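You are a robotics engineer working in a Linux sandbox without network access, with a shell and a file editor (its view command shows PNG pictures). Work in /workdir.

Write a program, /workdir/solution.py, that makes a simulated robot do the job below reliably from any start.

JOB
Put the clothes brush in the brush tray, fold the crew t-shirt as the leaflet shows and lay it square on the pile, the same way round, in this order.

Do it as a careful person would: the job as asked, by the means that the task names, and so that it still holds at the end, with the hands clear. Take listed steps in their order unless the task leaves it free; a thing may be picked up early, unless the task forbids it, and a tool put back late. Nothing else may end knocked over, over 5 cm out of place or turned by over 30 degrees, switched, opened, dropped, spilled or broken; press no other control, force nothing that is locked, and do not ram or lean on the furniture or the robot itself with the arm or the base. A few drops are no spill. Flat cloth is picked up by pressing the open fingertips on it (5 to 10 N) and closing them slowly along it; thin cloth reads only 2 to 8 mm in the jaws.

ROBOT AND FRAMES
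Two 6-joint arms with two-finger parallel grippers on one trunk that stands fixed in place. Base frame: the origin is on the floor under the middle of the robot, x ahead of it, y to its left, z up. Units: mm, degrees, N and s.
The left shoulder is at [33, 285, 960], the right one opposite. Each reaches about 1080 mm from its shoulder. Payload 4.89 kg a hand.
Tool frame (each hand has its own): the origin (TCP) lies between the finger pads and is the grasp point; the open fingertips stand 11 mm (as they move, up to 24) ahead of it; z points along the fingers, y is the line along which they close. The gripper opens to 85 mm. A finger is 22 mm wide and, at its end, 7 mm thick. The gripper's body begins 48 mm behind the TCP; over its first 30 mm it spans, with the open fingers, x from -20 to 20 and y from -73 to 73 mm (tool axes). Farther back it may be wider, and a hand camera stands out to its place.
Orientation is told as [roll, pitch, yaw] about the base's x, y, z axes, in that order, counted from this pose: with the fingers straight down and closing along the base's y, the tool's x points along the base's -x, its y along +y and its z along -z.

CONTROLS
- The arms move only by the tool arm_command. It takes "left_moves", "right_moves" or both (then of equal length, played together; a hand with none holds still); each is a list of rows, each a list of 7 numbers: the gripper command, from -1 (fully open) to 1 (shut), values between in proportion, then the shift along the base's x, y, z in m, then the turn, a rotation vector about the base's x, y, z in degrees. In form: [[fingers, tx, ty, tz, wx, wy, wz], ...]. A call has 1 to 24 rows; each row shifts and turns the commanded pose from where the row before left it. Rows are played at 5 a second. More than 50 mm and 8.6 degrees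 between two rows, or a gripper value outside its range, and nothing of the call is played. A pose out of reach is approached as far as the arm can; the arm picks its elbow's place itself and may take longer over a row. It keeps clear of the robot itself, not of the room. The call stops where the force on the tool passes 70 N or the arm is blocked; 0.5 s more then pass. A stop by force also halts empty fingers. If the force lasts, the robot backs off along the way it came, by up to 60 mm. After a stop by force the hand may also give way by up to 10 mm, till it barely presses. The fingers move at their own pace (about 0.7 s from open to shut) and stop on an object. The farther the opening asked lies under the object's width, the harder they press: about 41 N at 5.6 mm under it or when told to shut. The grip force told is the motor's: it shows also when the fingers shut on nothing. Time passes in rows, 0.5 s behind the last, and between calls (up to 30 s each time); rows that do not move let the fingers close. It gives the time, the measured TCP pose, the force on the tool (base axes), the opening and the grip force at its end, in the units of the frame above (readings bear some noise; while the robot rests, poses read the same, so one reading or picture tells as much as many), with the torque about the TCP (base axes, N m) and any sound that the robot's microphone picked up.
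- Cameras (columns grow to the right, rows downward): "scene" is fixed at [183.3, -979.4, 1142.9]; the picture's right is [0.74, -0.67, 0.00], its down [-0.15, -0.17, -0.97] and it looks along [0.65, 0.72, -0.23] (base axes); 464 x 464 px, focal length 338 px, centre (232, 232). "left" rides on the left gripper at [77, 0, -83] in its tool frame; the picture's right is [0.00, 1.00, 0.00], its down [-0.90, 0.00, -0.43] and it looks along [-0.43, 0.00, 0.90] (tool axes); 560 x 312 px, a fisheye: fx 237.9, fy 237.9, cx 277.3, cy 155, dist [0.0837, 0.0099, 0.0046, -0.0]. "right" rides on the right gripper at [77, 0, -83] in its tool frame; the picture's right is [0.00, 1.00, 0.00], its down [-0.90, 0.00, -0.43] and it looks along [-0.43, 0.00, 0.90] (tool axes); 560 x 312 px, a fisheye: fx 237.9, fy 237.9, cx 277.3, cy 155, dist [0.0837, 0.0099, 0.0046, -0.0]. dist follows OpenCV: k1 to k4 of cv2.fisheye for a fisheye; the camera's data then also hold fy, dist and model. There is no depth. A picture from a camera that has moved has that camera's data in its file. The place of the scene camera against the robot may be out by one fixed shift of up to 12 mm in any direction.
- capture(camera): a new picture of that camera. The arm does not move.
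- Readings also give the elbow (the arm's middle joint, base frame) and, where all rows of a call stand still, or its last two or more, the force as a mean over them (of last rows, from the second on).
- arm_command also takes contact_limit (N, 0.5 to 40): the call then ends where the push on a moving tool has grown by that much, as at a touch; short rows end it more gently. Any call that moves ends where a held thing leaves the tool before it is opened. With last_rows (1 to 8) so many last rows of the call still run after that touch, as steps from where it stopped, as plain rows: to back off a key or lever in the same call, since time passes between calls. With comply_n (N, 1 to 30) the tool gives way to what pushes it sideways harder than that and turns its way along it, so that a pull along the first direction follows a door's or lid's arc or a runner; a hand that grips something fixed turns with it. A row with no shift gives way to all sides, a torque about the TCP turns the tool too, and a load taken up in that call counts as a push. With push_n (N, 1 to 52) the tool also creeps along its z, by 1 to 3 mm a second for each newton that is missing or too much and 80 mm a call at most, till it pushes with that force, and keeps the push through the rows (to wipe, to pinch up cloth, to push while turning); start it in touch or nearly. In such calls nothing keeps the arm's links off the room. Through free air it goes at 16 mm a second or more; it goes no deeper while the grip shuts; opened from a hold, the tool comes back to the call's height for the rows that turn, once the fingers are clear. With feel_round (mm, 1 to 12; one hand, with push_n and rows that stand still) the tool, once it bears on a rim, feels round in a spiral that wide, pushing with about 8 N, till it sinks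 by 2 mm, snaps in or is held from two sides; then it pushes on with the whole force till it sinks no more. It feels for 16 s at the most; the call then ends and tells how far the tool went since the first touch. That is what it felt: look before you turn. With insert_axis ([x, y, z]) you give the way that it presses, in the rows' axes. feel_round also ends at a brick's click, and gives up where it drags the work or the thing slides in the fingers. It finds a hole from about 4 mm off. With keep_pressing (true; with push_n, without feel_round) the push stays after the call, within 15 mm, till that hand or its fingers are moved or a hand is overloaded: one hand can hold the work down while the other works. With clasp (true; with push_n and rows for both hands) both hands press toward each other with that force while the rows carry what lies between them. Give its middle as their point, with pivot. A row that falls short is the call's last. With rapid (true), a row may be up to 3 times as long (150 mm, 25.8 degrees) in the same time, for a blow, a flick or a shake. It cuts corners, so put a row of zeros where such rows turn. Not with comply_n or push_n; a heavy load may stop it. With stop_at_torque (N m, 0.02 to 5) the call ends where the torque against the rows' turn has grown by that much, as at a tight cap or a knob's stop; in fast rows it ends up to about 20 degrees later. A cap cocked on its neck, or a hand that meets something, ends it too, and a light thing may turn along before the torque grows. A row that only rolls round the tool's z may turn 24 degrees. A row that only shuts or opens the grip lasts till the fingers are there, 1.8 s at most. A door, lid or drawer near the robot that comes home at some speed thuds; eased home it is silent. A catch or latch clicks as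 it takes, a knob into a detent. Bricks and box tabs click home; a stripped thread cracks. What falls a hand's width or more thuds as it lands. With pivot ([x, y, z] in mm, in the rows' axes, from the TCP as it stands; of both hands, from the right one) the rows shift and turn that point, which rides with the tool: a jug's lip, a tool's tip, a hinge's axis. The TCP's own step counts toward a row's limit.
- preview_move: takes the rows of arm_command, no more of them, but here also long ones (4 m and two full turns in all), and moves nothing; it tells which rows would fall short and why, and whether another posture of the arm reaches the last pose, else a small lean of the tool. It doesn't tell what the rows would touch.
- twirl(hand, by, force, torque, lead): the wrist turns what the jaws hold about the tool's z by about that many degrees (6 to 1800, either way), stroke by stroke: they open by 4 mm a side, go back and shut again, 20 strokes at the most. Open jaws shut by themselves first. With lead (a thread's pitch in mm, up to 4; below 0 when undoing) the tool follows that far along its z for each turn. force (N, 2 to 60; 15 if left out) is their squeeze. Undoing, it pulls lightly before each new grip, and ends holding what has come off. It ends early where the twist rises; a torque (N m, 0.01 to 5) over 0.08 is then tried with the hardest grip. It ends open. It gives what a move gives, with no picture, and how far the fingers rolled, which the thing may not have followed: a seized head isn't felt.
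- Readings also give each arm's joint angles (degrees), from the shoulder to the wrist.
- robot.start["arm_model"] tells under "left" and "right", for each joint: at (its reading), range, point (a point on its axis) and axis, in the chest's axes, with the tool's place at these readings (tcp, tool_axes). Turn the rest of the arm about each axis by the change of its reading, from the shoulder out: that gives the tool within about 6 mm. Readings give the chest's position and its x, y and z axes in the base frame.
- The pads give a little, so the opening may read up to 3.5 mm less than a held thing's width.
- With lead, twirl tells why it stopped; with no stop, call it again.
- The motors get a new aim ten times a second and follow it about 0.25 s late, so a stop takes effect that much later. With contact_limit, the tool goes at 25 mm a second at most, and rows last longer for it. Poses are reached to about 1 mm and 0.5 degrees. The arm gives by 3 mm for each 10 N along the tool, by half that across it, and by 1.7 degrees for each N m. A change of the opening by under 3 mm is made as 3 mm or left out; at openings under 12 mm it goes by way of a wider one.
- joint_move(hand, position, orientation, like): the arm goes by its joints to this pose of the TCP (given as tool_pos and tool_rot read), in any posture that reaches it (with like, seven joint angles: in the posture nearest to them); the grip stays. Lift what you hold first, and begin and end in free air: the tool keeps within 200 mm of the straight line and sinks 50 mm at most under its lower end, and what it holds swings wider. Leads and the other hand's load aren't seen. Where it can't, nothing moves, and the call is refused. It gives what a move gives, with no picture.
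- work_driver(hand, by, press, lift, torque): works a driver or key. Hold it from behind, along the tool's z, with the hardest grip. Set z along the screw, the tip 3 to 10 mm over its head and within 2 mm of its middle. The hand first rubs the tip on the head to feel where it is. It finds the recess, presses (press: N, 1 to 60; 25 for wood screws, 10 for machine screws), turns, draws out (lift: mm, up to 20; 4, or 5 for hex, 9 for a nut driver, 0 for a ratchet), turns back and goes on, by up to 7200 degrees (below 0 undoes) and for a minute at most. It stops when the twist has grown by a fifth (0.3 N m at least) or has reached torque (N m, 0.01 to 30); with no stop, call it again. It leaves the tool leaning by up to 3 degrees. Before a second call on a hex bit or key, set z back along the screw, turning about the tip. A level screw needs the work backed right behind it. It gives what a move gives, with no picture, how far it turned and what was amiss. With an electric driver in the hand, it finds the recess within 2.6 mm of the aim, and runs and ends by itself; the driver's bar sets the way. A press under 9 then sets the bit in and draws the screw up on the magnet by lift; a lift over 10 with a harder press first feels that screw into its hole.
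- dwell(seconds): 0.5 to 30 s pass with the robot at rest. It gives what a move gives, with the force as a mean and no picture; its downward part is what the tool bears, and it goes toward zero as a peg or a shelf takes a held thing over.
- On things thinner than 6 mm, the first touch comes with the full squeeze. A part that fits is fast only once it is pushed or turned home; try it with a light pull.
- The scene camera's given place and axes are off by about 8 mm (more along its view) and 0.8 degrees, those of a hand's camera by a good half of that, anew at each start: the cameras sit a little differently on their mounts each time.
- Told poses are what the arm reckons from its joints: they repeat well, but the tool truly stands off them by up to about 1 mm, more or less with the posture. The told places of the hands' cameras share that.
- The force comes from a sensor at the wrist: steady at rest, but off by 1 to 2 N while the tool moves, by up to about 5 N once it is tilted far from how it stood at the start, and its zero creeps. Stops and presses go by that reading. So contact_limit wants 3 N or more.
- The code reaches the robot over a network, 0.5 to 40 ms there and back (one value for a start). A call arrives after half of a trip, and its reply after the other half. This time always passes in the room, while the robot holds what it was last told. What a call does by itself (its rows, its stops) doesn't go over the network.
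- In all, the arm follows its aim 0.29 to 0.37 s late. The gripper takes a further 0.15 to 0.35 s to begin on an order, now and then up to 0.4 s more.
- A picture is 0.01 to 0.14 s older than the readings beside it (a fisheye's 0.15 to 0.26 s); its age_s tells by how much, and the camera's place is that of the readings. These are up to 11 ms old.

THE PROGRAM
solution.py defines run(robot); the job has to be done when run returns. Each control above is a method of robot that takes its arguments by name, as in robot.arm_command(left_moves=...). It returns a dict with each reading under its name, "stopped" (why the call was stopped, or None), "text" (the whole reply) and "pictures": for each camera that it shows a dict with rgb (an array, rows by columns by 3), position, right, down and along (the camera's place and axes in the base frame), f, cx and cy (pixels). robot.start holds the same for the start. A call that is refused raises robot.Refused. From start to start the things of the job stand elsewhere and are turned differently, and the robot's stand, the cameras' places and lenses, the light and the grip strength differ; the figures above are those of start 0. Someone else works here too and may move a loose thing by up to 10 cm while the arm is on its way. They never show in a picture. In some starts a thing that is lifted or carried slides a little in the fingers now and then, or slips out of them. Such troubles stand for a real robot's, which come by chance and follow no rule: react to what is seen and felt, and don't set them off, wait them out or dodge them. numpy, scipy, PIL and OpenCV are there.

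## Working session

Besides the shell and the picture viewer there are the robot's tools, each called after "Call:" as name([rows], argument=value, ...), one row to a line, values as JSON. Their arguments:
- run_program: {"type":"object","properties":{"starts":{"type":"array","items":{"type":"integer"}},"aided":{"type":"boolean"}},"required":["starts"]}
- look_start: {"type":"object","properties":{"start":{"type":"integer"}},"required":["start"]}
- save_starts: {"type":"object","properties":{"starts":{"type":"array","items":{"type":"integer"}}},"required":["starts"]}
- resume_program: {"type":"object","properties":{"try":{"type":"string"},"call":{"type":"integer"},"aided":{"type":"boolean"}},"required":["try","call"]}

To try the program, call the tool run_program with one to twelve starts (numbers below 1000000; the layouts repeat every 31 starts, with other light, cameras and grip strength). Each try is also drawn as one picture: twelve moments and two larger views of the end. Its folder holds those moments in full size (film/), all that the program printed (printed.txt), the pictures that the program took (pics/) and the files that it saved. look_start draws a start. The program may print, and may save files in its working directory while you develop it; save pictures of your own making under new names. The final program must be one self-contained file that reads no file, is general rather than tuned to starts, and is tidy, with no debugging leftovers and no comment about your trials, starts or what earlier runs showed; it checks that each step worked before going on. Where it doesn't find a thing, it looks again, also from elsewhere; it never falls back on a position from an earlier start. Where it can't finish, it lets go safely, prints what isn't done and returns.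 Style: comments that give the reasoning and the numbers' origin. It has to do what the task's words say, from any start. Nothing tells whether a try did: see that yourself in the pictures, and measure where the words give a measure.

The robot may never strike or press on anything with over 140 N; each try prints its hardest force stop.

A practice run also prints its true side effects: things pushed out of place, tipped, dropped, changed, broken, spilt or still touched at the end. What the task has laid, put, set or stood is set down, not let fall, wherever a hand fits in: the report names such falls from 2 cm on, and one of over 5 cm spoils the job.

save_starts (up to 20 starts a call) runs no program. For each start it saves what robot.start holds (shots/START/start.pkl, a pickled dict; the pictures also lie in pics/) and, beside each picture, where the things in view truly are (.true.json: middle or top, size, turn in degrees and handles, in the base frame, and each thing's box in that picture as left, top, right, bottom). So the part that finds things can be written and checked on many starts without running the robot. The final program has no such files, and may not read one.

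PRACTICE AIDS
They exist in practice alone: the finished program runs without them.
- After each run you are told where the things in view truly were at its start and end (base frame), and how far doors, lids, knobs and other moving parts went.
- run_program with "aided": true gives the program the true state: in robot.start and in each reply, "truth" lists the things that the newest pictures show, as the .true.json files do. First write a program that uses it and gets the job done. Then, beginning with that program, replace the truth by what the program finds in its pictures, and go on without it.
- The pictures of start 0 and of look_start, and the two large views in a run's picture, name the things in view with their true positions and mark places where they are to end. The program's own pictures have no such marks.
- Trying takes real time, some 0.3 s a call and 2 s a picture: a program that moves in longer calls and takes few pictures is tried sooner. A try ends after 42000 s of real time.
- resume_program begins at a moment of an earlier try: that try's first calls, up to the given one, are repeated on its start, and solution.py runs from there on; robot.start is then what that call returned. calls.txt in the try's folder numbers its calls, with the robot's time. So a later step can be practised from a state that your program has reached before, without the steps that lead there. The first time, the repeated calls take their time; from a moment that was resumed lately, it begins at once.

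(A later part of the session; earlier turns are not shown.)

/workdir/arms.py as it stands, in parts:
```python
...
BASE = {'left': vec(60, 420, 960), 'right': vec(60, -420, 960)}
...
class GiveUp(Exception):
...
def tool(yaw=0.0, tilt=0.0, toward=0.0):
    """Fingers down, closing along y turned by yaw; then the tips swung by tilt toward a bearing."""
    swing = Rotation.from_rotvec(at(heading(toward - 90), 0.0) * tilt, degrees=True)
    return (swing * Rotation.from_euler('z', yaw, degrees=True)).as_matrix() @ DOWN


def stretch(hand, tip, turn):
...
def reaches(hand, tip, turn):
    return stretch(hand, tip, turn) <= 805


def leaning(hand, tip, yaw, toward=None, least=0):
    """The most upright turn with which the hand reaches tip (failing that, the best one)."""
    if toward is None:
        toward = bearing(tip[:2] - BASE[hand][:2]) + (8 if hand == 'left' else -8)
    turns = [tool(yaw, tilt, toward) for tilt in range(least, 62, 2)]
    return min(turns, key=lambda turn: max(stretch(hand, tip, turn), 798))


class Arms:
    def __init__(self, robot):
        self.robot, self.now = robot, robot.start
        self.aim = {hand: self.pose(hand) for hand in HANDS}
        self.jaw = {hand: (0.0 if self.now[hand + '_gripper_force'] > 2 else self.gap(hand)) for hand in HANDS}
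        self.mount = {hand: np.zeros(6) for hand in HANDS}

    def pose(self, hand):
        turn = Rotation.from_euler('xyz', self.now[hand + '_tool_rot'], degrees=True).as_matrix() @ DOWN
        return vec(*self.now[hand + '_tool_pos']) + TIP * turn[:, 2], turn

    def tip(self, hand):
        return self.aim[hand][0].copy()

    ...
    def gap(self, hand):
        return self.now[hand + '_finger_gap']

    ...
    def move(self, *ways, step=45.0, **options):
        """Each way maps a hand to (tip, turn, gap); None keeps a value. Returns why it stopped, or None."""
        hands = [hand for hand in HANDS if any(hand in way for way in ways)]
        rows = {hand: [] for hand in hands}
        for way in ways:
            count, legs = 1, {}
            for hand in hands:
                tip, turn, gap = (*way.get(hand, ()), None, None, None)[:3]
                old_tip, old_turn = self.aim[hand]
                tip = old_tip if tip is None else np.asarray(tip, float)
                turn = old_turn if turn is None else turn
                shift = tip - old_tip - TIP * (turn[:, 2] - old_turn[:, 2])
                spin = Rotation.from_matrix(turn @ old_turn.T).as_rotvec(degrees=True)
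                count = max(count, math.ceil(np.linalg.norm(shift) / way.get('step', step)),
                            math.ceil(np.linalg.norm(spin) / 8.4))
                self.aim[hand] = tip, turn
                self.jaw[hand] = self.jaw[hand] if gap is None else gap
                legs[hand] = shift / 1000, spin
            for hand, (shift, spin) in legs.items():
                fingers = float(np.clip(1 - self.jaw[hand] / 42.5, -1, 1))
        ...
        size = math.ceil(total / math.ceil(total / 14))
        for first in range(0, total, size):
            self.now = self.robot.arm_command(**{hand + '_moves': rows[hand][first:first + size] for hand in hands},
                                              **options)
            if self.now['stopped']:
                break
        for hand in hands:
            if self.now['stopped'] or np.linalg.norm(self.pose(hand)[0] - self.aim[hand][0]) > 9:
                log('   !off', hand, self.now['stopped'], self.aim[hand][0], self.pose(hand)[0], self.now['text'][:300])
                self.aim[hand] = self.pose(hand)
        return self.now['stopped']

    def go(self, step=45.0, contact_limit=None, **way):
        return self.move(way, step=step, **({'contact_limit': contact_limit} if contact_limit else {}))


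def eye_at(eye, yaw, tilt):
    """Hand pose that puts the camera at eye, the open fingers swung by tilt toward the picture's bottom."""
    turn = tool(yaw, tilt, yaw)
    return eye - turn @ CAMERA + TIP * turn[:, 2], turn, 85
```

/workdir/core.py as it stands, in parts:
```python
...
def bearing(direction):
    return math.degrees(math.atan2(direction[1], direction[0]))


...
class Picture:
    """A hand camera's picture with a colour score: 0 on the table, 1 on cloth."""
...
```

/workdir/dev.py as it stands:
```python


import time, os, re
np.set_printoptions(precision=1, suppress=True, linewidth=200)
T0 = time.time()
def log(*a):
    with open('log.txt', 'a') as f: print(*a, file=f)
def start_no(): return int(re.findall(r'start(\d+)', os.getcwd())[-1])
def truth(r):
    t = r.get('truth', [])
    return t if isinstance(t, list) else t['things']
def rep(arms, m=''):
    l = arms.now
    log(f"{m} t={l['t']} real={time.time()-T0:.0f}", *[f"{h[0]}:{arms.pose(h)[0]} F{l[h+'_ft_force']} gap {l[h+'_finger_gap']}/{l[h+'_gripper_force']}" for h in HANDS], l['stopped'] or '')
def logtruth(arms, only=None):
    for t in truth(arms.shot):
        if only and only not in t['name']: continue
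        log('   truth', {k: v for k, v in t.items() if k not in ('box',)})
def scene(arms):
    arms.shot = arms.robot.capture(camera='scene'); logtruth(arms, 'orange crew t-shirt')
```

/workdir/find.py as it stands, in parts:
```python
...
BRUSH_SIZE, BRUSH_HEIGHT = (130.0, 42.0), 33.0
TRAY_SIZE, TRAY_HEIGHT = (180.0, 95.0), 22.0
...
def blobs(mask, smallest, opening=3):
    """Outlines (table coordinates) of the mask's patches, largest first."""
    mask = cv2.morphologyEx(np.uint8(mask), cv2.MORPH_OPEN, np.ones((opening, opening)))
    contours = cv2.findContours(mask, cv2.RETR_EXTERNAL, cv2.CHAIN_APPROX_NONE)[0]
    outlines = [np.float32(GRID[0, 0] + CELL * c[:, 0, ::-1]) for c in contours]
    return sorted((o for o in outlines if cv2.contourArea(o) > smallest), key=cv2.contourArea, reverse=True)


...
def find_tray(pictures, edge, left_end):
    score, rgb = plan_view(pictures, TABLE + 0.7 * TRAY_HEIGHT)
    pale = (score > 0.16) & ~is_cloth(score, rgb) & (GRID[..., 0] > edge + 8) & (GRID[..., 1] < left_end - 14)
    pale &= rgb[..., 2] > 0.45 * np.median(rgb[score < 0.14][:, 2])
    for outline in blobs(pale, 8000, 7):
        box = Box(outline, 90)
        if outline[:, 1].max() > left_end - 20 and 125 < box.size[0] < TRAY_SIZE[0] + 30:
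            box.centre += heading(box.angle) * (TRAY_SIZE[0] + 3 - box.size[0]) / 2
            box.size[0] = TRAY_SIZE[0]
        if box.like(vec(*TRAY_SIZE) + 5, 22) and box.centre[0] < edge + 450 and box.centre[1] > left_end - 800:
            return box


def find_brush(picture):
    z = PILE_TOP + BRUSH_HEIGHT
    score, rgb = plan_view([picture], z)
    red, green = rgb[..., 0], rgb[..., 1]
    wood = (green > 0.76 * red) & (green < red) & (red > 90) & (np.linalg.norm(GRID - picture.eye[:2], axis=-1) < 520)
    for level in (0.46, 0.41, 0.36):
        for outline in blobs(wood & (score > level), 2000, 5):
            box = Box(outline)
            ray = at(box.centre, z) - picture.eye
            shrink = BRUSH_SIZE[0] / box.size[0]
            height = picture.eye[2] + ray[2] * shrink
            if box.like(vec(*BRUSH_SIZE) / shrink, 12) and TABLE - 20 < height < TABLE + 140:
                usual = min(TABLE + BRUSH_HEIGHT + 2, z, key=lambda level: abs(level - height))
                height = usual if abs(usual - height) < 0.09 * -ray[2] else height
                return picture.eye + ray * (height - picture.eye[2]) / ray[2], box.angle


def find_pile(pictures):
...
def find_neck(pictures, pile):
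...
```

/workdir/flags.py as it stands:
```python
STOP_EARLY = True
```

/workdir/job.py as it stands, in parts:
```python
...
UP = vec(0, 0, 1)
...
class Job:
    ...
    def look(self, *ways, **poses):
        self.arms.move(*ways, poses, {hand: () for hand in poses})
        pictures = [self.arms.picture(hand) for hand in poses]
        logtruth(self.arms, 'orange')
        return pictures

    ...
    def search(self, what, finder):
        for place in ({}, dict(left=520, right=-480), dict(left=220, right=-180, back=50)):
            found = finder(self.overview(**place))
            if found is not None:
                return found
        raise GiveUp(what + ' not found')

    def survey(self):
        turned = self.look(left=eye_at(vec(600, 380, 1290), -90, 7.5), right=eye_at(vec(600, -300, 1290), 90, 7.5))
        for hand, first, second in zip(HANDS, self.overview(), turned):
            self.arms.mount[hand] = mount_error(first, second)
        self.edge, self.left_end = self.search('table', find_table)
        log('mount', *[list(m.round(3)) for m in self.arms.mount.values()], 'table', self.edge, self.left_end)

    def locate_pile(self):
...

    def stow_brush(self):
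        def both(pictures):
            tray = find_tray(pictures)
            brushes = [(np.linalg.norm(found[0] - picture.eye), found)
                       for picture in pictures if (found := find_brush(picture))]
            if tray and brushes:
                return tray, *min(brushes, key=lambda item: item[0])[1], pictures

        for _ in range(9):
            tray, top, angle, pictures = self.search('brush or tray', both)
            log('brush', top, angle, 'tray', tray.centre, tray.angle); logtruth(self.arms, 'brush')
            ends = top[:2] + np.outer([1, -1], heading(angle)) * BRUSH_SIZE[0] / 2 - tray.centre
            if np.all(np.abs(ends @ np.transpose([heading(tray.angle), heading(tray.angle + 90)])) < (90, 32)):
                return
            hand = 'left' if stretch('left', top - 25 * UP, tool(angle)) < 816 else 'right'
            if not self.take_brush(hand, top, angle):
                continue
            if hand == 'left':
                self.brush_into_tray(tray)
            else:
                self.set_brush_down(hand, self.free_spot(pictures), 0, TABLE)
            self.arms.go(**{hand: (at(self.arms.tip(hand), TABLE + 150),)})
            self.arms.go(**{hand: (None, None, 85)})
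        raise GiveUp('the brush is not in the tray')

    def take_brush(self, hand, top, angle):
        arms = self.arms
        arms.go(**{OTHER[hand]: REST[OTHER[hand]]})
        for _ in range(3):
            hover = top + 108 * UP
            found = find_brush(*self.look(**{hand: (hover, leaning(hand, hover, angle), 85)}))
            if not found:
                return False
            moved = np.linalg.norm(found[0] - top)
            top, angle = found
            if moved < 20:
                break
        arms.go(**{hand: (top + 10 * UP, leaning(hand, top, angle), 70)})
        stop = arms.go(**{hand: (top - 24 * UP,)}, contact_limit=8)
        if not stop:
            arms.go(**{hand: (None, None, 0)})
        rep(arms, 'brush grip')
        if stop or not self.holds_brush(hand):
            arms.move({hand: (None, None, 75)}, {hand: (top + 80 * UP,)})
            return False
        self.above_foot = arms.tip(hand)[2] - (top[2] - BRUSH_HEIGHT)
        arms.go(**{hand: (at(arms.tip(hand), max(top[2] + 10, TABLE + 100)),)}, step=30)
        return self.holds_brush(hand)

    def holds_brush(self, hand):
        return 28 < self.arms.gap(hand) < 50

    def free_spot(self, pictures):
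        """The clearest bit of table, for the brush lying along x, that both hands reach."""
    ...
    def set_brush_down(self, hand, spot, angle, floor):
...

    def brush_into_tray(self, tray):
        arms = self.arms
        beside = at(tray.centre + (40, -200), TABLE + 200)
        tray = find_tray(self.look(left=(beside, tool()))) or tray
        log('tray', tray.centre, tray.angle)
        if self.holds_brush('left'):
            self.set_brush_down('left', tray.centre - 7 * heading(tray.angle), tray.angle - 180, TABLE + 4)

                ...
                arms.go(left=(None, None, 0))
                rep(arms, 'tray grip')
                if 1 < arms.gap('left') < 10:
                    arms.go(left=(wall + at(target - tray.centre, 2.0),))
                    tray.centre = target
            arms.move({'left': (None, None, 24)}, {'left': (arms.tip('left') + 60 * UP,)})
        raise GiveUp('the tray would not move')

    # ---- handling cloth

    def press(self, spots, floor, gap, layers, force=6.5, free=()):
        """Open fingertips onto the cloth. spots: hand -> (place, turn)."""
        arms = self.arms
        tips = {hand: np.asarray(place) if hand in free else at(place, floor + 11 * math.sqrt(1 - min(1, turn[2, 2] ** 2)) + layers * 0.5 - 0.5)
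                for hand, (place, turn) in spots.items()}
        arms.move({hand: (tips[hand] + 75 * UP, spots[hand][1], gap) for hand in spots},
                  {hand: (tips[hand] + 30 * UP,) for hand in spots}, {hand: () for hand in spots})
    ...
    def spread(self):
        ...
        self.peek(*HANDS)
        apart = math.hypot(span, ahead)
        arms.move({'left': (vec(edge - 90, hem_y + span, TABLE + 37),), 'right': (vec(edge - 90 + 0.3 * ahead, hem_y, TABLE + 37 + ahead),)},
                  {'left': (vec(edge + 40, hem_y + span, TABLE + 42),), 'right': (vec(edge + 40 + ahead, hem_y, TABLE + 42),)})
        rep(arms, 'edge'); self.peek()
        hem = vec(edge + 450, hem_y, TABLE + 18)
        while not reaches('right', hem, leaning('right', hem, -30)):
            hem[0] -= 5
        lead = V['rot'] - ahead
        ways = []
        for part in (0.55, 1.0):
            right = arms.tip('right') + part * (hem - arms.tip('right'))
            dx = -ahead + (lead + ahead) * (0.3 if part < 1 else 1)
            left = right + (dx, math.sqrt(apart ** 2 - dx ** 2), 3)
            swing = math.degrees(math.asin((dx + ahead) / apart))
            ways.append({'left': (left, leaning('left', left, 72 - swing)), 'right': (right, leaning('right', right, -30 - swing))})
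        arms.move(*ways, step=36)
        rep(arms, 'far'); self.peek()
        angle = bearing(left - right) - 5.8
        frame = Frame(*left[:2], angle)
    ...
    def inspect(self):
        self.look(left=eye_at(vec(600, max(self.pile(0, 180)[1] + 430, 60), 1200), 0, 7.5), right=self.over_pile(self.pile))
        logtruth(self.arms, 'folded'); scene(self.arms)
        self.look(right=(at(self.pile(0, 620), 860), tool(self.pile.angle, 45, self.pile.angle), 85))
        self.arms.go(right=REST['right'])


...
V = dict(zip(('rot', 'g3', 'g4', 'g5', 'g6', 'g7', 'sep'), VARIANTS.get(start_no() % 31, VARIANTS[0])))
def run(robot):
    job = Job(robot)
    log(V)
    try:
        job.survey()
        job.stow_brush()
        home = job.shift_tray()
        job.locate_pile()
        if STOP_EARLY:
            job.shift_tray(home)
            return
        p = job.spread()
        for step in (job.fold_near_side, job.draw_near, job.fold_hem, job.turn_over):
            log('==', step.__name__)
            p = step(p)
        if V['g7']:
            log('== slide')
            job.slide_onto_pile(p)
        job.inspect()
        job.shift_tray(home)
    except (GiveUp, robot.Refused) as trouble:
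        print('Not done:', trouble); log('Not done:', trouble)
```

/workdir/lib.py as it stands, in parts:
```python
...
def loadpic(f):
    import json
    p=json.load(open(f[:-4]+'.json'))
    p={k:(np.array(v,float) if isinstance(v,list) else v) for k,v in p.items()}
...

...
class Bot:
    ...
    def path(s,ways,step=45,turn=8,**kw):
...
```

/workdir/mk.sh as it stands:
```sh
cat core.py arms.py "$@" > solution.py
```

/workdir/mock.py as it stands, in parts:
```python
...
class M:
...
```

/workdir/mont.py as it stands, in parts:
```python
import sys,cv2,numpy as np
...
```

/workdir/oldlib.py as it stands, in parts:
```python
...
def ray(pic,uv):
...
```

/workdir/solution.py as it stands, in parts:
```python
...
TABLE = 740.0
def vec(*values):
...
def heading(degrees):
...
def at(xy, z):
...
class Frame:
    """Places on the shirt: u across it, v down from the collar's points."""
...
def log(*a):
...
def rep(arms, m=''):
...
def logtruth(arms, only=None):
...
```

```bash
cd /workdir; python3 - <<'E'
s=open('find.py').read()
s=s.replace("""    pale &= rgb[..., 2] > 0.45 * np.median(rgb[score < 0.14][:, 2])
    for outline in blobs(pale, 8000, 7):""","""    pale &= rgb[..., 2] > 0.45 * np.median(rgb[score < 0.14][:, 2])
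    for outline in blobs(cv2.morphologyEx(np.uint8(pale), cv2.MORPH_CLOSE, np.ones((5, 5))), 8000, 7):""")
s=s.replace("height = usual if abs(usual - height) < 0.09 * -ray[2] else height","height = usual if height < usual + 0.09 * -ray[2] else height")
open('find.py','w').write(s)
s=open('job.py').read()
a=s.index('    def stow_brush'); b=s.index('    def take_brush')
s=s[:a]+'''    def see_tray(self, pictures):
        return find_tray(pictures, self.edge, self.left_end)

    def look_into_tray(self):
        """The tray, seen from straight above, and whether the brush lies in it."""
        for _ in range(3):
            pictures = self.look(left=eye_at(at(self.tray.centre, 1060), 0, -10))
            tray, before = self.see_tray(pictures), self.tray
            self.tray = tray or self.search('tray', self.see_tray)
            if tray and np.linalg.norm(tray.centre - before.centre) < 45:
                break
        brush = find_brush(*pictures)
        log('tray', self.tray.centre, self.tray.angle, self.tray.size, 'brush', brush); logtruth(self.arms, 'brush')
        if not brush:
            return False
        ends = brush[0][:2] + np.outer([1, -1], heading(brush[1])) * BRUSH_SIZE[0] / 2 - self.tray.centre
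        return np.all(np.abs(ends @ np.transpose([heading(self.tray.angle), heading(self.tray.angle + 90)])) < (90, 30))

    def stow_brush(self):
        def nearest_brush(pictures):
            brushes = [(np.linalg.norm(found[0] - picture.eye), *found, pictures)
                       for picture in pictures if (found := find_brush(picture))]
            return min(brushes, key=lambda item: item[0])[1:] if brushes else None

        for _ in range(7):
            top, angle, pictures = self.search('brush', nearest_brush)
            log('brush', top, angle); logtruth(self.arms, 'brush')
            hand = 'left' if stretch('left', top - 25 * UP, tool(angle)) < 816 else 'right'
            if not self.take_brush(hand, top, angle):
                continue
            if hand == 'left':
                self.brush_into_tray()
            else:
                self.set_brush_down(hand, self.free_spot(pictures), 0, TABLE)
            self.arms.move({hand: (at(self.arms.tip(hand), TABLE + 150),)}, {hand: (None, None, 85)})
            if hand == 'left' and self.look_into_tray():
                return
        raise GiveUp('the brush is not in the tray')

'''+s[b:]
a=s.index('    def brush_into_tray'); b=s.index('    # ---- handling cloth')
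s=s[:a]+'''    def brush_into_tray(self):
        for offset in (vec(40, -200, 200), vec(0, -240, 300), vec(60, -130, 330)):
            tray = self.see_tray(self.look(left=(at(self.tray.centre, TABLE) + offset, tool())))
            if tray or not self.holds_brush('left'):
                break
        self.tray = tray or self.tray
        log('tray', self.tray.centre, self.tray.angle)
        if self.holds_brush('left'):
            self.set_brush_down('left', self.tray.centre - 7 * heading(self.tray.angle), self.tray.angle - 180, TABLE + 4)

    def shift_tray(self, goal):
        """Drag the tray, just seen from above, by its left wall."""
        arms = self.arms
        for _ in range(4):
            tray = self.tray
            if np.linalg.norm(goal - tray.centre) < 16:
                return
            wall = at(tray.centre + heading(tray.angle) * (TRAY_SIZE[0] / 2 - 1), TABLE + 10)
            arms.move({'left': (wall + 60 * UP, tool(tray.angle - 90), 24)}, {'left': (wall + 22 * UP,)})
            if not arms.go(left=(wall,), contact_limit=5):
                arms.go(left=(None, None, 0))
                rep(arms, 'tray grip')
                if 1 < arms.gap('left') < 10:
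                    arms.go(left=(wall + at(goal - tray.centre, 2.0),))
                    tray.centre = goal.copy()
            arms.move({'left': (None, None, 24)}, {'left': (arms.tip('left') + 60 * UP,)})
            self.look_into_tray()
        raise GiveUp('the tray would not move')

'''+s[b:]
s=s.replace("""        self.edge, self.left_end = self.search('table', find_table)
""","""        self.edge, self.left_end = self.search('table', find_table)
        self.tray = self.search('tray', self.see_tray)
""")
s=s.replace("""        home = job.shift_tray()
""","""        home = job.tray.centre.copy()
        job.shift_tray(vec(home[0], job.left_end - 85))
""")
s=s.replace("""            job.shift_tray(home)
            return""","""            job.look_into_tray(); job.shift_tray(home)
            return""")
s=s.replace("""        job.inspect()
        job.shift_tray(home)""","""        job.inspect()
        job.look_into_tray(); job.shift_tray(home)""")
s=s.replace("""        pictures = [self.arms.picture(hand) for hand in poses]
        logtruth(self.arms, 'orange')
        return pictures""","""        return [self.arms.picture(hand) for hand in poses]""")
s=s.replace("log('mount', *[list(m.round(3)) for m in self.arms.mount.values()]","log('mount', *[m.round(2).tolist() for m in self.arms.mount.values()]")
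open('job.py','w').write(s)
s=open('arms.py').read()
s=s.replace("self.now['stopped'], self.aim[hand][0], self.pose(hand)[0], self.now['text'][:300])","(self.now['stopped'] or '')[:90], self.aim[hand][0], self.pose(hand)[0])")
open('arms.py','w').write(s)
E
python3 t3.py | grep -v "tray None brush None" | awk 'NR%3==0' | head -30
cat > mock2.py <<'E'
# kinematic dry run of the cloth steps, finders stubbed
import sys
args=sys.argv[1:];sys.argv=sys.argv[:1]
exec(open('mock.py').read())
for n in map(int,args):
    d=f'/tmp/mock/x_start{n}';os.makedirs(d,exist_ok=True);os.chdir(d);print('== start',n)
    if os.path.exists('log.txt'): os.remove('log.txt')
    G={};exec(compile(open('/workdir/solution.py').read(),'/workdir/solution.py','exec'),G)
    r=M(n);T={t['name']:t for t in r.start['truth']};Frame=G['Frame'];vec=G['vec']
    c=T['orange crew t-shirt']['centre'];dx,dy=round(c[0]-845),round(c[1]-15)
    pc=T['folded crew t-shirt'];ang=pc['yaw']+90;pile=Frame(*(vec(*pc['centre'][:2])+G['heading'](ang)*181),ang)
    G['fit_outline']=lambda pics,o,g,*a,**k:(np.array(g,float),None,np.zeros(3))
    G['find_neck']=lambda *a:Frame(NECK[0]+dx,NECK[1]+dy,NECK[2]);NECK=(1009,-37,-21)
    G['find_pile']=lambda *a:pile
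    G['find_heap']=lambda *a:np.array([[650+dx,-300+dy],[1050+dx,370+dy]])
    G['STOP_EARLY']=False
    J=G['Job']
    def survey(s): s.edge,s.left_end=600+dx,650+dy;s.tray=type('T',(),dict(centre=vec(720,400)))
    J.survey=survey;J.stow_brush=J.look_into_tray=lambda s:True;J.shift_tray=lambda s,g:None
    for name in ('spread','fold_near_side','draw_near','fold_hem','turn_over','slide_onto_pile','inspect'):
        def wrap(f,name=name):
            def g(s,*a):
                t=r.l['t'];o=f(s,*a);print(' ',name,round(r.l['t']-t,1),None if o is None else np.round(o[:3]));return o
            return g
        setattr(J,name,wrap(getattr(J,name)))
    G['run'](r)
E
grep -h "neck" runs/010_start0/log.txt | cut -c1-600 | head -3; python3 t2.py 2>&1 | tail -12
```

```text
/007_right [ 599. -299. 1291.] tray None brush [ 817. -479.  812.   14.]
s/012_left [ 601.  380. 1290.] tray [728. 347.  98. 182. 103.] brush None
s/032_left [ 601.  379. 1291.] tray [731. 347.  98. 183. 106.] brush [693. 201. 775.   0.]
s/045_left [ 691.  146. 1047.] tray [728. 344.  99. 184. 103.] brush None
s/061_left [724. 405. 952.] tray [730. 346.  98. 180.  97.] brush [732. 338. 775. -82.]
s/080_left [ 599.  379. 1290.] tray [715. 346.  97. 182. 100.] brush [713. 331. 775. -82.]
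s/095_left [ 712.  560. 1040.] tray [715. 564.  98. 180.  97.] brush [717. 550. 775. -82.]
s/006_left [ 598.  381. 1290.] tray [684. 283. 101. 188. 105.] brush None
/010_right [ 600. -299. 1290.] tray None brush [ 821. -476.  812.   13.]
/017_right [ 748. -488. 1033.] tray None brush [ 824. -479.  812.   13.]
s/037_left [ 604. -230.  988.] tray None brush [ 683. -232.  775.    0.]
s/066_left [ 597.  520. 1292.] tray [685. 285. 101. 190. 102.] brush [688. 273. 775. -76.]
== 37
s/009_left [ 602.  379. 1290.] tray [754. 387.  83. 188. 105.] brush None
/013_right [ 599. -302. 1290.] tray None brush [ 882. -370.  812.   23.]
/032_right [ 600. -302. 1291.] tray None brush [ 748. -178.  775.    0.]
s/055_left [ 601.  380. 1290.] tray [754. 387.  83. 188. 106.] brush [751. 385. 775.  84.]
s/069_left [ 719.  186. 1046.] tray [753. 395.  83. 196. 105.] brush None
s/087_left [ 740.  299. 1006.] tray [749. 380.  83. 171. 104.] brush [748. 377. 775.  83.]
s/109_left [ 726.  237. 1036.] tray [749. 391.  84. 193. 105.] brush [747. 381. 775.  83.]
== 54
s/009_left [ 599.  380. 1290.] tray [735. 531.  73. 186.  99.] brush None
/013_right [ 600. -300. 1290.] tray None brush [ 872. -320.  812.   13.]
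/032_right [ 601. -300. 1291.] tray None brush [ 759. -124.  775.    0.]
s/056_left [ 600.  381. 1290.] tray [735. 530.  73. 186. 100.] brush [728. 523. 775.  75.]
s/070_left [ 706.  333. 1046.] tray [736. 534.  73. 192. 101.] brush None
s/088_left [711. 450. 998.] tray [742. 527.  73. 187. 100.] brush [738. 519. 775.  74.]
s/110_left [ 718.  404. 1016.] tray [741. 526.  73. 187. 100.] brush [737. 518. 775.  72.]
Traceback (most recent call last):
  File "/workdir/t2.py", line 12, in <module>
    pile=Frame(*find_pile([P[3]])[0][:3])
                ~~~~~~~~~~~~~~~~~^^^
TypeError: 'Frame' object is not subscriptablegrep: runs/010_start0/log.txt: No such file or directory
```

```bash
cd /workdir; sed -i 's/pile=Frame(\*find_pile(\[P\[3\]\])\[0\]\[:3\])/pile=find_pile([P[3]])/' t2.py; cat t2.py; ls runs; grep -h "neck" runs/010_*/log.txt | cut -c1-700 | head -1
```

```text
exec(open('core.py').read()+open('arms.py').read()+open('find.py').read())
from show import topview,overlay,mont,L,glob
import time,ast
np.set_printoptions(precision=1, suppress=True, linewidth=200)
ims=[]
for r in sorted(glob.glob('runs/010_*')):
    fs=sorted(glob.glob(r+'/pics/*.png'))[3:];D=[L.loadpic(f) for f in fs]
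    TT=[ast.literal_eval(l[9:]) for l in open(r+'/log.txt') if 'truth' in l]
    T={t['name']:t for t in TT};o=vec(*T['orange crew t-shirt']['centre'][:2])-[845,15]
    M=[mount_error(Picture(D[2+i]),Picture(D[i])) for i in (0,1)]
    P=[Picture(d,M[i%2]) for i,d in enumerate(D)]
    pile=find_pile([P[3]])
    for ps in (P[2:4],P[6:7]):
        t=time.time();m,(p,pts,miss)=find_neck(ps,pile);F=Frame(*p[:3])
        print(r,m.round(2),p-[*o,0,0],np.nanstd(miss).round(1),F.of(o+[944,-82]),F.of(o+[984,213]),round(time.time()-t,2))
    if len(ims)<2:
        d=dict(D[6],position=P[6].eye,right=P[6].axes[:,0],down=P[6].axes[:,1],along=P[6].axes[:,2])
        im,px=topview([d],(744,775)[len(ims)],o[0]+780,o[0]+1100,o[1]-180,o[1]+290,.5)
        ims.append(overlay(im,px,neck_outline(p),pts[np.isfinite(miss)],[o+[944,-82],o+[984,213],o+[927,-86]]))
mont(ims,2,'v/a.png')
002_start1
004_start0
005_start0
006_start31
007_start0
007_start18
007_start7
008_start0
008_start18
008_start19
008_start20
008_start25
008_start4
008_start7
008_start9
009_start0
009_start1
009_start11
009_start13
009_start14
009_start19
009_start23
009_start24
009_start3
009_start5
009_start6
009_start7
010_start14
010_start19
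010_start23
010_start3
010_start6
010_start7
011_start31
011_start37
011_start54
011_start60
   truth {'name': 'orange crew t-shirt', 'centre': [845.0, 115.0, 749.0], 'corners': [[871.0, -217.0, 742.0], [1051.0, 238.0, 742.0], [805.0, 470.0, 742.0], [650.0, -10.0, 742.0]], 'top_z': 811.0, 'own_corners': [[927.0, 14.0, 775.0], [772.0, 181.0, 765.0], [892.0, -200.0, 741.0], [832.0, 467.0, 741.0]], 'lies_open': 0.5, 'neck': [1032.0, 158.0, 742.0]}
```

```bash
cd /workdir; python3 - <<'E'
exec(open('core.py').read()+open('arms.py').read()+open('find.py').read())
from show import L,glob
r='runs/010_start7';fs=sorted(glob.glob(r+'/pics/*.png'))[3:];P=[Picture(L.loadpic(f)) for f in fs]
pile=find_pile([P[3]]);n=find_neck(P[6:7],pile);print(n.origin,n.angle)
E
```

```text
[1043.19100049   62.28778263] 1.3416514905835861
```

```bash
cd /workdir; sed -i 's/NECK=(1009,-37,-21)/NECK=(1043,62,1.3)/' mock2.py; echo "STOP_EARLY = False" > flags.py; sh mk.sh find.py dev.py flags.py job.py; python3 mock2.py 0 7 9 19 1 14 10 24 6 2 11 23 2>&1 | awk '/REACH/{c[$2]++; last=$0; next} {if(last){printf "      reach x%d/%d %s\n",c["left"],c["right"],last; last="";delete c} print}'
```

```text
== start 0
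      reach x0/1 !!REACH right [ 928. -253.  865.] 813
  spread 35.4 [1000.  445.   77.]
  fold_near_side 17.0 [1000.  445.   77.]
  draw_near 15.6 [758. 452.  90.]
  fold_hem 21.3 [758. 362.  90.]
  turn_over 26.1 [ 902. -324.    0.]
  slide_onto_pile 13.1 None
  inspect 8.3 None
== start 7
  spread 34.8 [921. 435.  83.]
      reach x1/0 !!REACH left [891. 272. 865.] 821
  fold_near_side 14.9 [921. 435.  83.]
  draw_near 13.7 [758. 430.  90.]
  fold_hem 21.3 [758. 380.  90.]
  turn_over 22.0 [1016. -489.    4.]
  inspect 10.6 None
== start 9
  spread 35.0 [921. 483.  83.]
      reach x1/0 !!REACH left [885. 345. 865.] 815
  fold_near_side 15.3 [921. 483.  83.]
  draw_near 12.2 [758. 477.  90.]
  fold_hem 21.5 [758. 357.  90.]
  turn_over 24.1 [ 884. -306.    0.]
  slide_onto_pile 12.1 None
  inspect 7.3 None
== start 19
  spread 36.1 [1000.  457.   77.]
  fold_near_side 15.8 [1000.  457.   77.]
  draw_near 16.1 [758. 464.  90.]
  fold_hem 22.0 [758. 384.  90.]
  turn_over 26.4 [ 902. -327.    0.]
  slide_onto_pile 13.6 None
  inspect 8.1 None
== start 1
  spread 34.8 [921. 535.  83.]
      reach x1/0 !!REACH left [893. 371. 865.] 821
  fold_near_side 14.9 [921. 535.  83.]
  draw_near 12.2 [758. 529.  90.]
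  fold_hem 21.9 [758. 379.  90.]
  turn_over 24.1 [ 889. -299.    0.]
  slide_onto_pile 10.6 None
  inspect 7.5 None
== start 14
  spread 35.5 [955. 505.  81.]
  fold_near_side 16.2 [955. 505.  81.]
  draw_near 14.4 [758. 504.  90.]
  fold_hem 22.2 [758. 354.  90.]
  turn_over 27.3 [ 925. -289.    0.]
      reach x0/2 !!REACH right [ 965. -533.  906.] 823
  slide_onto_pile 12.6 None
      reach x0/1 !!REACH right [ 947. -525.  941.] 814
  inspect 7.3 None
== start 10
      reach x4/0 !!REACH left [1139.  458.  801.] 822
  spread 37.2 [1050.  558.   77.]
      reach x0/1 !!REACH right [832. -66. 865.] 820
  fold_near_side 16.8 [1050.  558.   77.]
  draw_near 15.6 [808. 565.  90.]
  fold_hem 22.3 [808. 295.  90.]
  turn_over 25.5 [ 927. -286.    0.]
      reach x0/4 !!REACH right [ 982. -455.  906.] 834
  slide_onto_pile 12.9 None
      reach x0/7 !!REACH right [ 906. -444. 1039.] 813
  inspect 8.3 None
== start 24
  spread 35.5 [955. 553.  81.]
      reach x1/0 !!REACH left [931. 374. 867.] 813
  fold_near_side 15.1 [955. 553.  81.]
  draw_near 14.7 [758. 552.  90.]
  fold_hem 21.9 [758. 382.  90.]
  turn_over 23.9 [ 915. -238.   -3.]
  slide_onto_pile 12.3 None
  inspect 7.3 None
== start 6
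      reach x4/0 !!REACH left [1139.  465.  801.] 822
  spread 37.4 [1050.  565.   77.]
      reach x0/1 !!REACH right [843. -32. 867.] 813
  fold_near_side 15.3 [1050.  565.   77.]
  draw_near 14.3 [808. 572.  90.]
  fold_hem 22.3 [808. 292.  90.]
  turn_over 21.8 [1076. -369.    0.]
  inspect 11.0 None
== start 2
  spread 35.7 [955. 614.  81.]
      reach x1/0 !!REACH left [927. 461. 867.] 817
  fold_near_side 15.7 [955. 614.  81.]
  draw_near 12.4 [758. 613.  90.]
  fold_hem 22.3 [758. 383.  90.]
  turn_over 25.9 [ 909. -315.    0.]
  slide_onto_pile 12.7 None
  inspect 8.7 None
== start 11
  spread 36.0 [921. 597.  83.]
      reach x1/1 !!REACH right [790. -20. 864.] 813
  fold_near_side 15.4 [921. 597.  83.]
  draw_near 14.2 [758. 591.  90.]
  fold_hem 22.6 [758. 361.  90.]
  turn_over 24.6 [ 911. -267.    0.]
  slide_onto_pile 13.2 None
  inspect 8.5 None
== start 23
      reach x4/0 !!REACH left [1130.  512.  801.] 816
  spread 37.2 [1040.  614.   77.]
      reach x0/1 !!REACH right [818. -10. 866.] 816
  fold_near_side 16.8 [1040.  614.   77.]
  draw_near 15.6 [808. 621.  90.]
  fold_hem 22.5 [808. 301.  90.]
  turn_over 25.5 [ 927. -290.    0.]
      reach x0/4 !!REACH right [ 982. -429.  906.] 833
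  slide_onto_pile 11.7 None
      reach x0/2 !!REACH right [ 942. -413.  976.] 813
  inspect 7.5 None
```

```bash
cd /workdir; python3 - <<'E'
s=open('arms.py').read()
s=s.replace('''class Arms:
''','''def eased(hand, tip, turn):
    """The turn, with the fingers swung away from the shoulder as far as the reach needs."""
    away = at(heading(bearing(tip[:2] - BASE[hand][:2]) - 90), 0.0)
    turns = [Rotation.from_rotvec(away * tilt, degrees=True).as_matrix() @ turn for tilt in range(0, 26)]
    return min(turns, key=lambda turn: max(stretch(hand, tip, turn), 808))


class Arms:
''')
s=s.replace("""                turn = old_turn if turn is None else turn
""","""                turn = eased(hand, tip, old_turn if turn is None else turn)
""")
open('arms.py','w').write(s)
E
sh mk.sh find.py dev.py flags.py job.py; python3 mock2.py 0 7 9 19 1 14 10 24 6 2 11 23 2>&1 | grep "REACH\|==\|Err\|Not" | head -40
```

```text
== start 0
== start 7
== start 9
== start 19
== start 1
== start 14
== start 10
!!REACH left [1129.  463.  775.] 818
!!REACH left [1158.  462.  772.] 846
!!REACH left [1158.  462.  772.] 846
!!REACH left [1139.  458.  801.] 822
== start 24
== start 6
!!REACH left [1129.  470.  775.] 818
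!!REACH left [1158.  469.  772.] 846
!!REACH left [1158.  469.  772.] 846
!!REACH left [1139.  465.  801.] 822
== start 2
== start 11
== start 23
!!REACH left [1120.  518.  775.] 812
!!REACH left [1149.  517.  772.] 840
!!REACH left [1149.  517.  772.] 840
!!REACH left [1130.  512.  801.] 816
```

```bash
cd /workdir; python3 - <<'E'
s=open('job.py').read()
s=s.replace("""        lead = V['rot'] - ahead
""","""        lead = V['rot'] - ahead
        while not reaches('left', far := hem + (lead, apart, 3), leaning('left', far, 60)):
            lead -= 5
""")
open('job.py','w').write(s)
E
sh mk.sh find.py dev.py flags.py job.py; python3 mock2.py 10 6 23 0 2>&1 | grep "REACH\|==\|Err\|Not\|spread" | head -40
```

```text
== start 10
  spread 36.5 [999. 553.  81.]
== start 6
  spread 36.7 [999. 560.  81.]
== start 23
  spread 36.5 [995. 609.  81.]
== start 0
  spread 35.4 [1000.  445.   77.]
```

Call:
run_program(starts=[0,7,9,19,1,14,10,24,6,2,11,23], aided=true)

```text
start 0: the program ran to its end; ended at 101 s after 67 calls; force stops 0; side effects: crew tee is still touched; picture: runs/012_start0/film.png
truly, at the start (base frame, mm): clothes brush middle [821.0, -484.0, 796.0], turned -78.0 degrees; crew tray top [726.0, 347.0, 744.0], turned 8.0 degrees; orange crew t-shirt middle [845.0, 15.0, 749.0], its own corners (two of the hem, then the upper outer ends) [[927.0, -86.0, 775.0], [772.0, 81.0, 765.0], [892.0, -300.0, 741.0], [832.0, 367.0, 741.0]], the middle of its top edge [1032.0, 58.0, 742.0], 50% lying open; brush tray middle [726.0, 347.0, 751.0], turned 8.0 degrees
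truly, at the end (base frame, mm): clothes brush middle [731.0, 559.0, 760.0], turned -171.0 degrees; crew tray top [727.0, 561.0, 744.0], turned 8.0 degrees; orange crew t-shirt middle [848.0, 18.0, 749.0], its own corners (two of the hem, then the upper outer ends) [[927.0, -82.0, 772.0], [771.0, 83.0, 766.0], [901.0, -294.0, 741.0], [861.0, 364.0, 741.0]], the middle of its top edge [1026.0, 71.0, 742.0], 49% lying open; folded crew t-shirt middle [838.0, -491.0, 749.0], turned -91.0 degrees; folded crew t-shirt middle [833.0, -496.0, 769.0], turned -88.0 degrees; brush tray middle [727.0, 561.0, 751.0], turned 8.0 degrees
Not done: the controller broke the call off; the robot may have moved

start 7: the program ran to its end; ended at 106 s after 68 calls; force stops 0; side effects: crew tee is still touched; picture: runs/012_start7/film.png
truly, at the start (base frame, mm): clothes brush middle [830.0, -501.0, 796.0], turned -73.0 degrees; crew tray top [720.0, 348.0, 744.0], turned 1.0 degrees; orange crew t-shirt middle [845.0, 15.0, 749.0], its own corners (two of the hem, then the upper outer ends) [[927.0, -86.0, 775.0], [772.0, 81.0, 765.0], [892.0, -300.0, 741.0], [832.0, 367.0, 741.0]], the middle of its top edge [1032.0, 58.0, 742.0], 50% lying open; brush tray middle [720.0, 348.0, 751.0], turned 1.0 degrees; folded crew t-shirt middle [842.0, -512.0, 769.0], turned -83.0 degrees; folded crew t-shirt middle [845.0, -501.0, 749.0], turned -86.0 degrees
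truly, at the end (base frame, mm): clothes brush middle [718.0, 546.0, 760.0], turned -179.0 degrees; crew tray top [720.0, 560.0, 744.0], turned 1.0 degrees; orange crew t-shirt middle [847.0, 19.0, 749.0], its own corners (two of the hem, then the upper outer ends) [[927.0, -83.0, 778.0], [770.0, 85.0, 765.0], [902.0, -293.0, 741.0], [851.0, 366.0, 741.0]], the middle of its top edge [1027.0, 72.0, 742.0], 49% lying open; brush tray middle [720.0, 560.0, 751.0], turned 1.0 degrees; folded crew t-shirt middle [845.0, -501.0, 749.0], turned -86.0 degrees; folded crew t-shirt middle [842.0, -512.0, 769.0], turned -83.0 degrees
Not done: the controller broke the call off; the robot may have moved

start 9: the program ran to its end; ended at 235 s after 186 calls; force stops 0; side effects: none; picture: runs/012_start9/film.png
truly, at the start (base frame, mm): clothes brush middle [833.0, -436.0, 796.0], turned -76.0 degrees; crew tray top [684.0, 375.0, 744.0], turned 11.0 degrees; orange crew t-shirt middle [845.0, 65.0, 749.0], its own corners (two of the hem, then the upper outer ends) [[927.0, -36.0, 775.0], [772.0, 131.0, 765.0], [892.0, -250.0, 741.0], [832.0, 417.0, 741.0]], the middle of its top edge [1032.0, 108.0, 742.0], 50% lying open; brush tray middle [684.0, 375.0, 751.0], turned 11.0 degrees; folded crew t-shirt middle [844.0, -448.0, 769.0], turned -87.0 degrees; folded crew t-shirt middle [848.0, -441.0, 749.0], turned -90.0 degrees
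truly, at the end (base frame, mm): clothes brush middle [680.0, 605.0, 760.0], turned -169.0 degrees; crew tray top [683.0, 616.0, 744.0], turned 11.0 degrees; orange crew t-shirt middle [677.0, -257.0, 767.0], its own corners (two of the hem, then the upper outer ends) [[734.0, -185.0, 742.0], [792.0, -334.0, 781.0], [809.0, -316.0, 783.0], [717.0, -230.0, 757.0]], the middle of its top edge [881.0, -236.0, 742.0], 25% lying open; folded crew t-shirt middle [839.0, -449.0, 769.0], turned -87.0 degrees; folded crew t-shirt middle [843.0, -441.0, 749.0], turned -89.0 degrees; shirt leaflet middle [1214.0, -364.0, 873.0], turned -76.0 degrees
Not done: the cloth would not come up

start 19: the program ran to its end; ended at 103 s after 66 calls; force stops 0; side effects: crew tee is still touched; picture: runs/012_start19/film.png
truly, at the start (base frame, mm): clothes brush middle [851.0, -472.0, 796.0], turned -82.0 degrees; crew tray top [709.0, 315.0, 744.0], turned 10.0 degrees; orange crew t-shirt middle [845.0, 65.0, 749.0], its own corners (two of the hem, then the upper outer ends) [[927.0, -36.0, 775.0], [772.0, 131.0, 765.0], [892.0, -250.0, 741.0], [832.0, 417.0, 741.0]], the middle of its top edge [1032.0, 108.0, 742.0], 50% lying open; brush tray middle [709.0, 315.0, 751.0], turned 10.0 degrees
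truly, at the end (base frame, mm): clothes brush middle [710.0, 586.0, 760.0], turned -169.0 degrees; crew tray top [709.0, 604.0, 744.0], turned 10.0 degrees; orange crew t-shirt middle [847.0, 68.0, 749.0], its own corners (two of the hem, then the upper outer ends) [[927.0, -39.0, 771.0], [770.0, 134.0, 766.0], [900.0, -244.0, 741.0], [854.0, 415.0, 741.0]], the middle of its top edge [1027.0, 119.0, 742.0], 49% lying open; brush tray middle [709.0, 604.0, 751.0], turned 10.0 degrees; folded crew t-shirt middle [866.0, -486.0, 749.0], turned -96.0 degrees
Not done: the controller broke the call off; the robot may have moved

start 1: the program ran to its end; ended at 245 s after 201 calls; force stops 0; side effects: none; picture: runs/012_start1/film.png
truly, at the start (base frame, mm): clothes brush middle [838.0, -384.0, 796.0], turned -85.0 degrees; crew tray top [698.0, 391.0, 744.0], turned -21.0 degrees; orange crew t-shirt middle [845.0, 115.0, 749.0], its own corners (two of the hem, then the upper outer ends) [[927.0, 14.0, 775.0], [772.0, 181.0, 765.0], [892.0, -200.0, 741.0], [832.0, 467.0, 741.0]], the middle of its top edge [1032.0, 158.0, 742.0], 50% lying open; brush tray middle [698.0, 391.0, 751.0], turned -21.0 degrees
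truly, at the end (base frame, mm): clothes brush middle [693.0, 375.0, 760.0], turned 159.0 degrees; crew tray top [697.0, 391.0, 744.0], turned -21.0 degrees; orange crew t-shirt middle [762.0, 70.0, 751.0], its own corners (two of the hem, then the upper outer ends) [[799.0, -217.0, 743.0], [742.0, -81.0, 757.0], [686.0, 231.0, 770.0], [745.0, 182.0, 745.0]], the middle of its top edge [746.0, 312.0, 753.0], 43% lying open; brush tray middle [697.0, 391.0, 751.0], turned -21.0 degrees

start 14: the program ran to its end; ended at 256 s after 208 calls; force stops 0; side effects: none; picture: runs/012_start14/film.png
truly, at the start (base frame, mm): clothes brush middle [859.0, -419.0, 796.0], turned -72.0 degrees; crew tray top [677.0, 416.0, 744.0], turned -6.0 degrees; orange crew t-shirt middle [845.0, 115.0, 749.0], its own corners (two of the hem, then the upper outer ends) [[927.0, 14.0, 775.0], [772.0, 181.0, 765.0], [892.0, -200.0, 741.0], [832.0, 467.0, 741.0]], the middle of its top edge [1032.0, 158.0, 742.0], 50% lying open; brush tray middle [677.0, 416.0, 751.0], turned -6.0 degrees
truly, at the end (base frame, mm): clothes brush middle [675.0, 410.0, 760.0], turned 174.0 degrees; crew tray top [678.0, 416.0, 744.0], turned -6.0 degrees; orange crew t-shirt middle [796.0, -288.0, 776.0], its own corners (two of the hem, then the upper outer ends) [[849.0, -92.0, 751.0], [922.0, -394.0, 784.0], [877.0, -342.0, 785.0], [888.0, -184.0, 741.0]], the middle of its top edge [974.0, -300.0, 781.0], 32% lying open; brush tray middle [678.0, 416.0, 751.0], turned -6.0 degrees

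start 10: the program ran to its end; ended at 215 s after 175 calls; force stops 0; side effects: none; picture: runs/012_start10/film.png
truly, at the start (base frame, mm): clothes brush middle [876.0, -371.0, 796.0], turned -83.0 degrees; crew tray top [755.0, 383.0, 744.0], turned -20.0 degrees; orange crew t-shirt middle [895.0, 115.0, 749.0], its own corners (two of the hem, then the upper outer ends) [[977.0, 14.0, 775.0], [822.0, 181.0, 765.0], [942.0, -200.0, 741.0], [882.0, 467.0, 741.0]], the middle of its top edge [1082.0, 158.0, 742.0], 50% lying open; brush tray middle [755.0, 383.0, 751.0], turned -20.0 degrees
truly, at the end (base frame, mm): clothes brush middle [747.0, 638.0, 760.0], turned 160.0 degrees; orange crew t-shirt middle [863.0, 66.0, 752.0], its own corners (two of the hem, then the upper outer ends) [[872.0, 177.0, 779.0], [770.0, 157.0, 782.0], [828.0, 141.0, 749.0], [853.0, 78.0, 745.0]], the middle of its top edge [879.0, 252.0, 742.0], 30% lying open; folded crew t-shirt middle [892.0, -385.0, 749.0], turned -97.0 degrees; folded crew t-shirt middle [888.0, -383.0, 769.0], turned -94.0 degrees
Not done: the cloth would not come up

start 24: the program ran to its end; ended at 100 s after 68 calls; force stops 0; side effects: crew tee is still touched; picture: runs/012_start24/film.png
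truly, at the start (base frame, mm): clothes brush middle [855.0, -376.0, 796.0], turned -80.0 degrees; crew tray top [707.0, 481.0, 744.0], turned -3.0 degrees; orange crew t-shirt middle [845.0, 165.0, 749.0], its own corners (two of the hem, then the upper outer ends) [[927.0, 64.0, 775.0], [772.0, 231.0, 765.0], [892.0, -150.0, 741.0], [832.0, 517.0, 741.0]], the middle of its top edge [1032.0, 208.0, 742.0], 50% lying open; brush tray middle [707.0, 481.0, 751.0], turned -3.0 degrees; folded crew t-shirt middle [866.0, -388.0, 769.0], turned -91.0 degrees; folded crew t-shirt middle [871.0, -386.0, 749.0], turned -93.0 degrees
truly, at the end (base frame, mm): clothes brush middle [709.0, 700.0, 760.0], turned 176.0 degrees; crew tray top [707.0, 708.0, 744.0], turned -4.0 degrees; orange crew t-shirt middle [848.0, 170.0, 750.0], its own corners (two of the hem, then the upper outer ends) [[926.0, 66.0, 787.0], [770.0, 235.0, 766.0], [905.0, -141.0, 741.0], [853.0, 515.0, 741.0]], the middle of its top edge [1027.0, 226.0, 742.0], 49% lying open; brush tray middle [707.0, 708.0, 751.0], turned -4.0 degrees
Not done: the controller broke the call off; the robot may have moved

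start 6: the program ran to its end; ended at 162 s after 127 calls; force stops 0; side effects: crew tee is still touched; picture: runs/012_start6/film.png
truly, at the start (base frame, mm): clothes brush middle [890.0, -364.0, 796.0], turned -67.0 degrees; crew tray top [753.0, 386.0, 744.0], turned -7.0 degrees; orange crew t-shirt middle [895.0, 165.0, 749.0], its own corners (two of the hem, then the upper outer ends) [[977.0, 64.0, 775.0], [822.0, 231.0, 765.0], [942.0, -150.0, 741.0], [882.0, 517.0, 741.0]], the middle of its top edge [1082.0, 208.0, 742.0], 50% lying open; brush tray middle [753.0, 386.0, 751.0], turned -7.0 degrees
truly, at the end (base frame, mm): clothes brush middle [754.0, 697.0, 760.0], turned 175.0 degrees; orange crew t-shirt middle [966.0, 237.0, 747.0], its own corners (two of the hem, then the upper outer ends) [[942.0, -115.0, 752.0], [813.0, -69.0, 760.0], [954.0, 417.0, 764.0], [965.0, 371.0, 745.0]], the middle of its top edge [1006.0, 534.0, 742.0], 52% lying open; brush tray middle [754.0, 709.0, 751.0], turned -7.0 degrees; folded crew t-shirt middle [907.0, -363.0, 749.0], turned -80.0 degrees; folded crew t-shirt middle [906.0, -373.0, 769.0], turned -78.0 degrees
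Not done: the cloth would not come up

start 2: the program ran to its end; ended at 252 s after 202 calls; force stops 0; side effects: none; picture: runs/012_start2/film.png
truly, at the start (base frame, mm): clothes brush middle [843.0, -310.0, 796.0], turned -86.0 degrees; crew tray top [677.0, 456.0, 744.0], turned -1.0 degrees; orange crew t-shirt middle [845.0, 215.0, 749.0], its own corners (two of the hem, then the upper outer ends) [[927.0, 114.0, 775.0], [772.0, 281.0, 765.0], [892.0, -100.0, 741.0], [833.0, 567.0, 741.0]], the middle of its top edge [1032.0, 258.0, 742.0], 50% lying open; brush tray middle [677.0, 456.0, 751.0], turned -1.0 degrees
truly, at the end (base frame, mm): clothes brush middle [674.0, 450.0, 760.0], turned 179.0 degrees; crew tray top [676.0, 458.0, 744.0], turned 0.0 degrees; orange crew t-shirt middle [816.0, -287.0, 788.0], its own corners (two of the hem, then the upper outer ends) [[734.0, -299.0, 812.0], [772.0, -361.0, 798.0], [886.0, -259.0, 799.0], [934.0, -283.0, 788.0]], the middle of its top edge [803.0, -187.0, 782.0], 27% lying open; brush tray middle [676.0, 458.0, 751.0], turned 0.0 degrees; tile leaflet middle [650.0, -932.0, 873.0], turned 0.0 degrees

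start 11: the program ran to its end; ended at 273 s after 212 calls; force stops 0; side effects: none; picture: runs/012_start11/film.png
truly, at the start (base frame, mm): clothes brush middle [845.0, -322.0, 796.0], turned -64.0 degrees; crew tray top [680.0, 484.0, 744.0], turned -3.0 degrees; orange crew t-shirt middle [845.0, 215.0, 749.0], its own corners (two of the hem, then the upper outer ends) [[927.0, 114.0, 775.0], [772.0, 281.0, 765.0], [892.0, -100.0, 741.0], [833.0, 567.0, 741.0]], the middle of its top edge [1032.0, 258.0, 742.0], 50% lying open; brush tray middle [680.0, 484.0, 751.0], turned -3.0 degrees
truly, at the end (base frame, mm): clothes brush middle [681.0, 477.0, 760.0], turned 177.0 degrees; crew tray top [680.0, 484.0, 744.0], turned -3.0 degrees; orange crew t-shirt middle [809.0, -270.0, 783.0], its own corners (two of the hem, then the upper outer ends) [[795.0, -160.0, 752.0], [905.0, -363.0, 781.0], [884.0, -299.0, 780.0], [832.0, -167.0, 741.0]], the middle of its top edge [1030.0, -222.0, 767.0], 34% lying open; brush tray middle [680.0, 484.0, 751.0], turned -3.0 degrees; tile leaflet middle [650.0, -932.0, 873.0], turned 0.0 degrees

start 23: the program ran to its end; ended at 132 s after 88 calls; force stops 0; side effects: none; picture: runs/012_start23/film.png
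truly, at the start (base frame, mm): clothes brush middle [876.0, -315.0, 796.0], turned -75.0 degrees; crew tray top [746.0, 529.0, 744.0], turned -17.0 degrees; orange crew t-shirt middle [895.0, 215.0, 749.0], its own corners (two of the hem, then the upper outer ends) [[977.0, 114.0, 775.0], [822.0, 281.0, 765.0], [942.0, -100.0, 741.0], [883.0, 567.0, 741.0]], the middle of its top edge [1082.0, 258.0, 742.0], 50% lying open; brush tray middle [746.0, 529.0, 751.0], turned -17.0 degrees
truly, at the end (base frame, mm): clothes brush middle [758.0, -119.0, 756.0], turned -90.0 degrees; crew tray top [746.0, 529.0, 744.0], turned -17.0 degrees; orange crew t-shirt middle [895.0, 215.0, 749.0], its own corners (two of the hem, then the upper outer ends) [[977.0, 114.0, 775.0], [822.0, 281.0, 765.0], [942.0, -100.0, 741.0], [883.0, 567.0, 741.0]], the middle of its top edge [1082.0, 258.0, 742.0], 50% lying open; folded crew t-shirt middle [889.0, -327.0, 769.0], turned -86.0 degrees; folded crew t-shirt middle [892.0, -319.0, 749.0], turned -89.0 degrees; tile leaflet middle [700.0, -932.0, 873.0], turned 0.0 degrees
Not done: the brush is not in the tray
```

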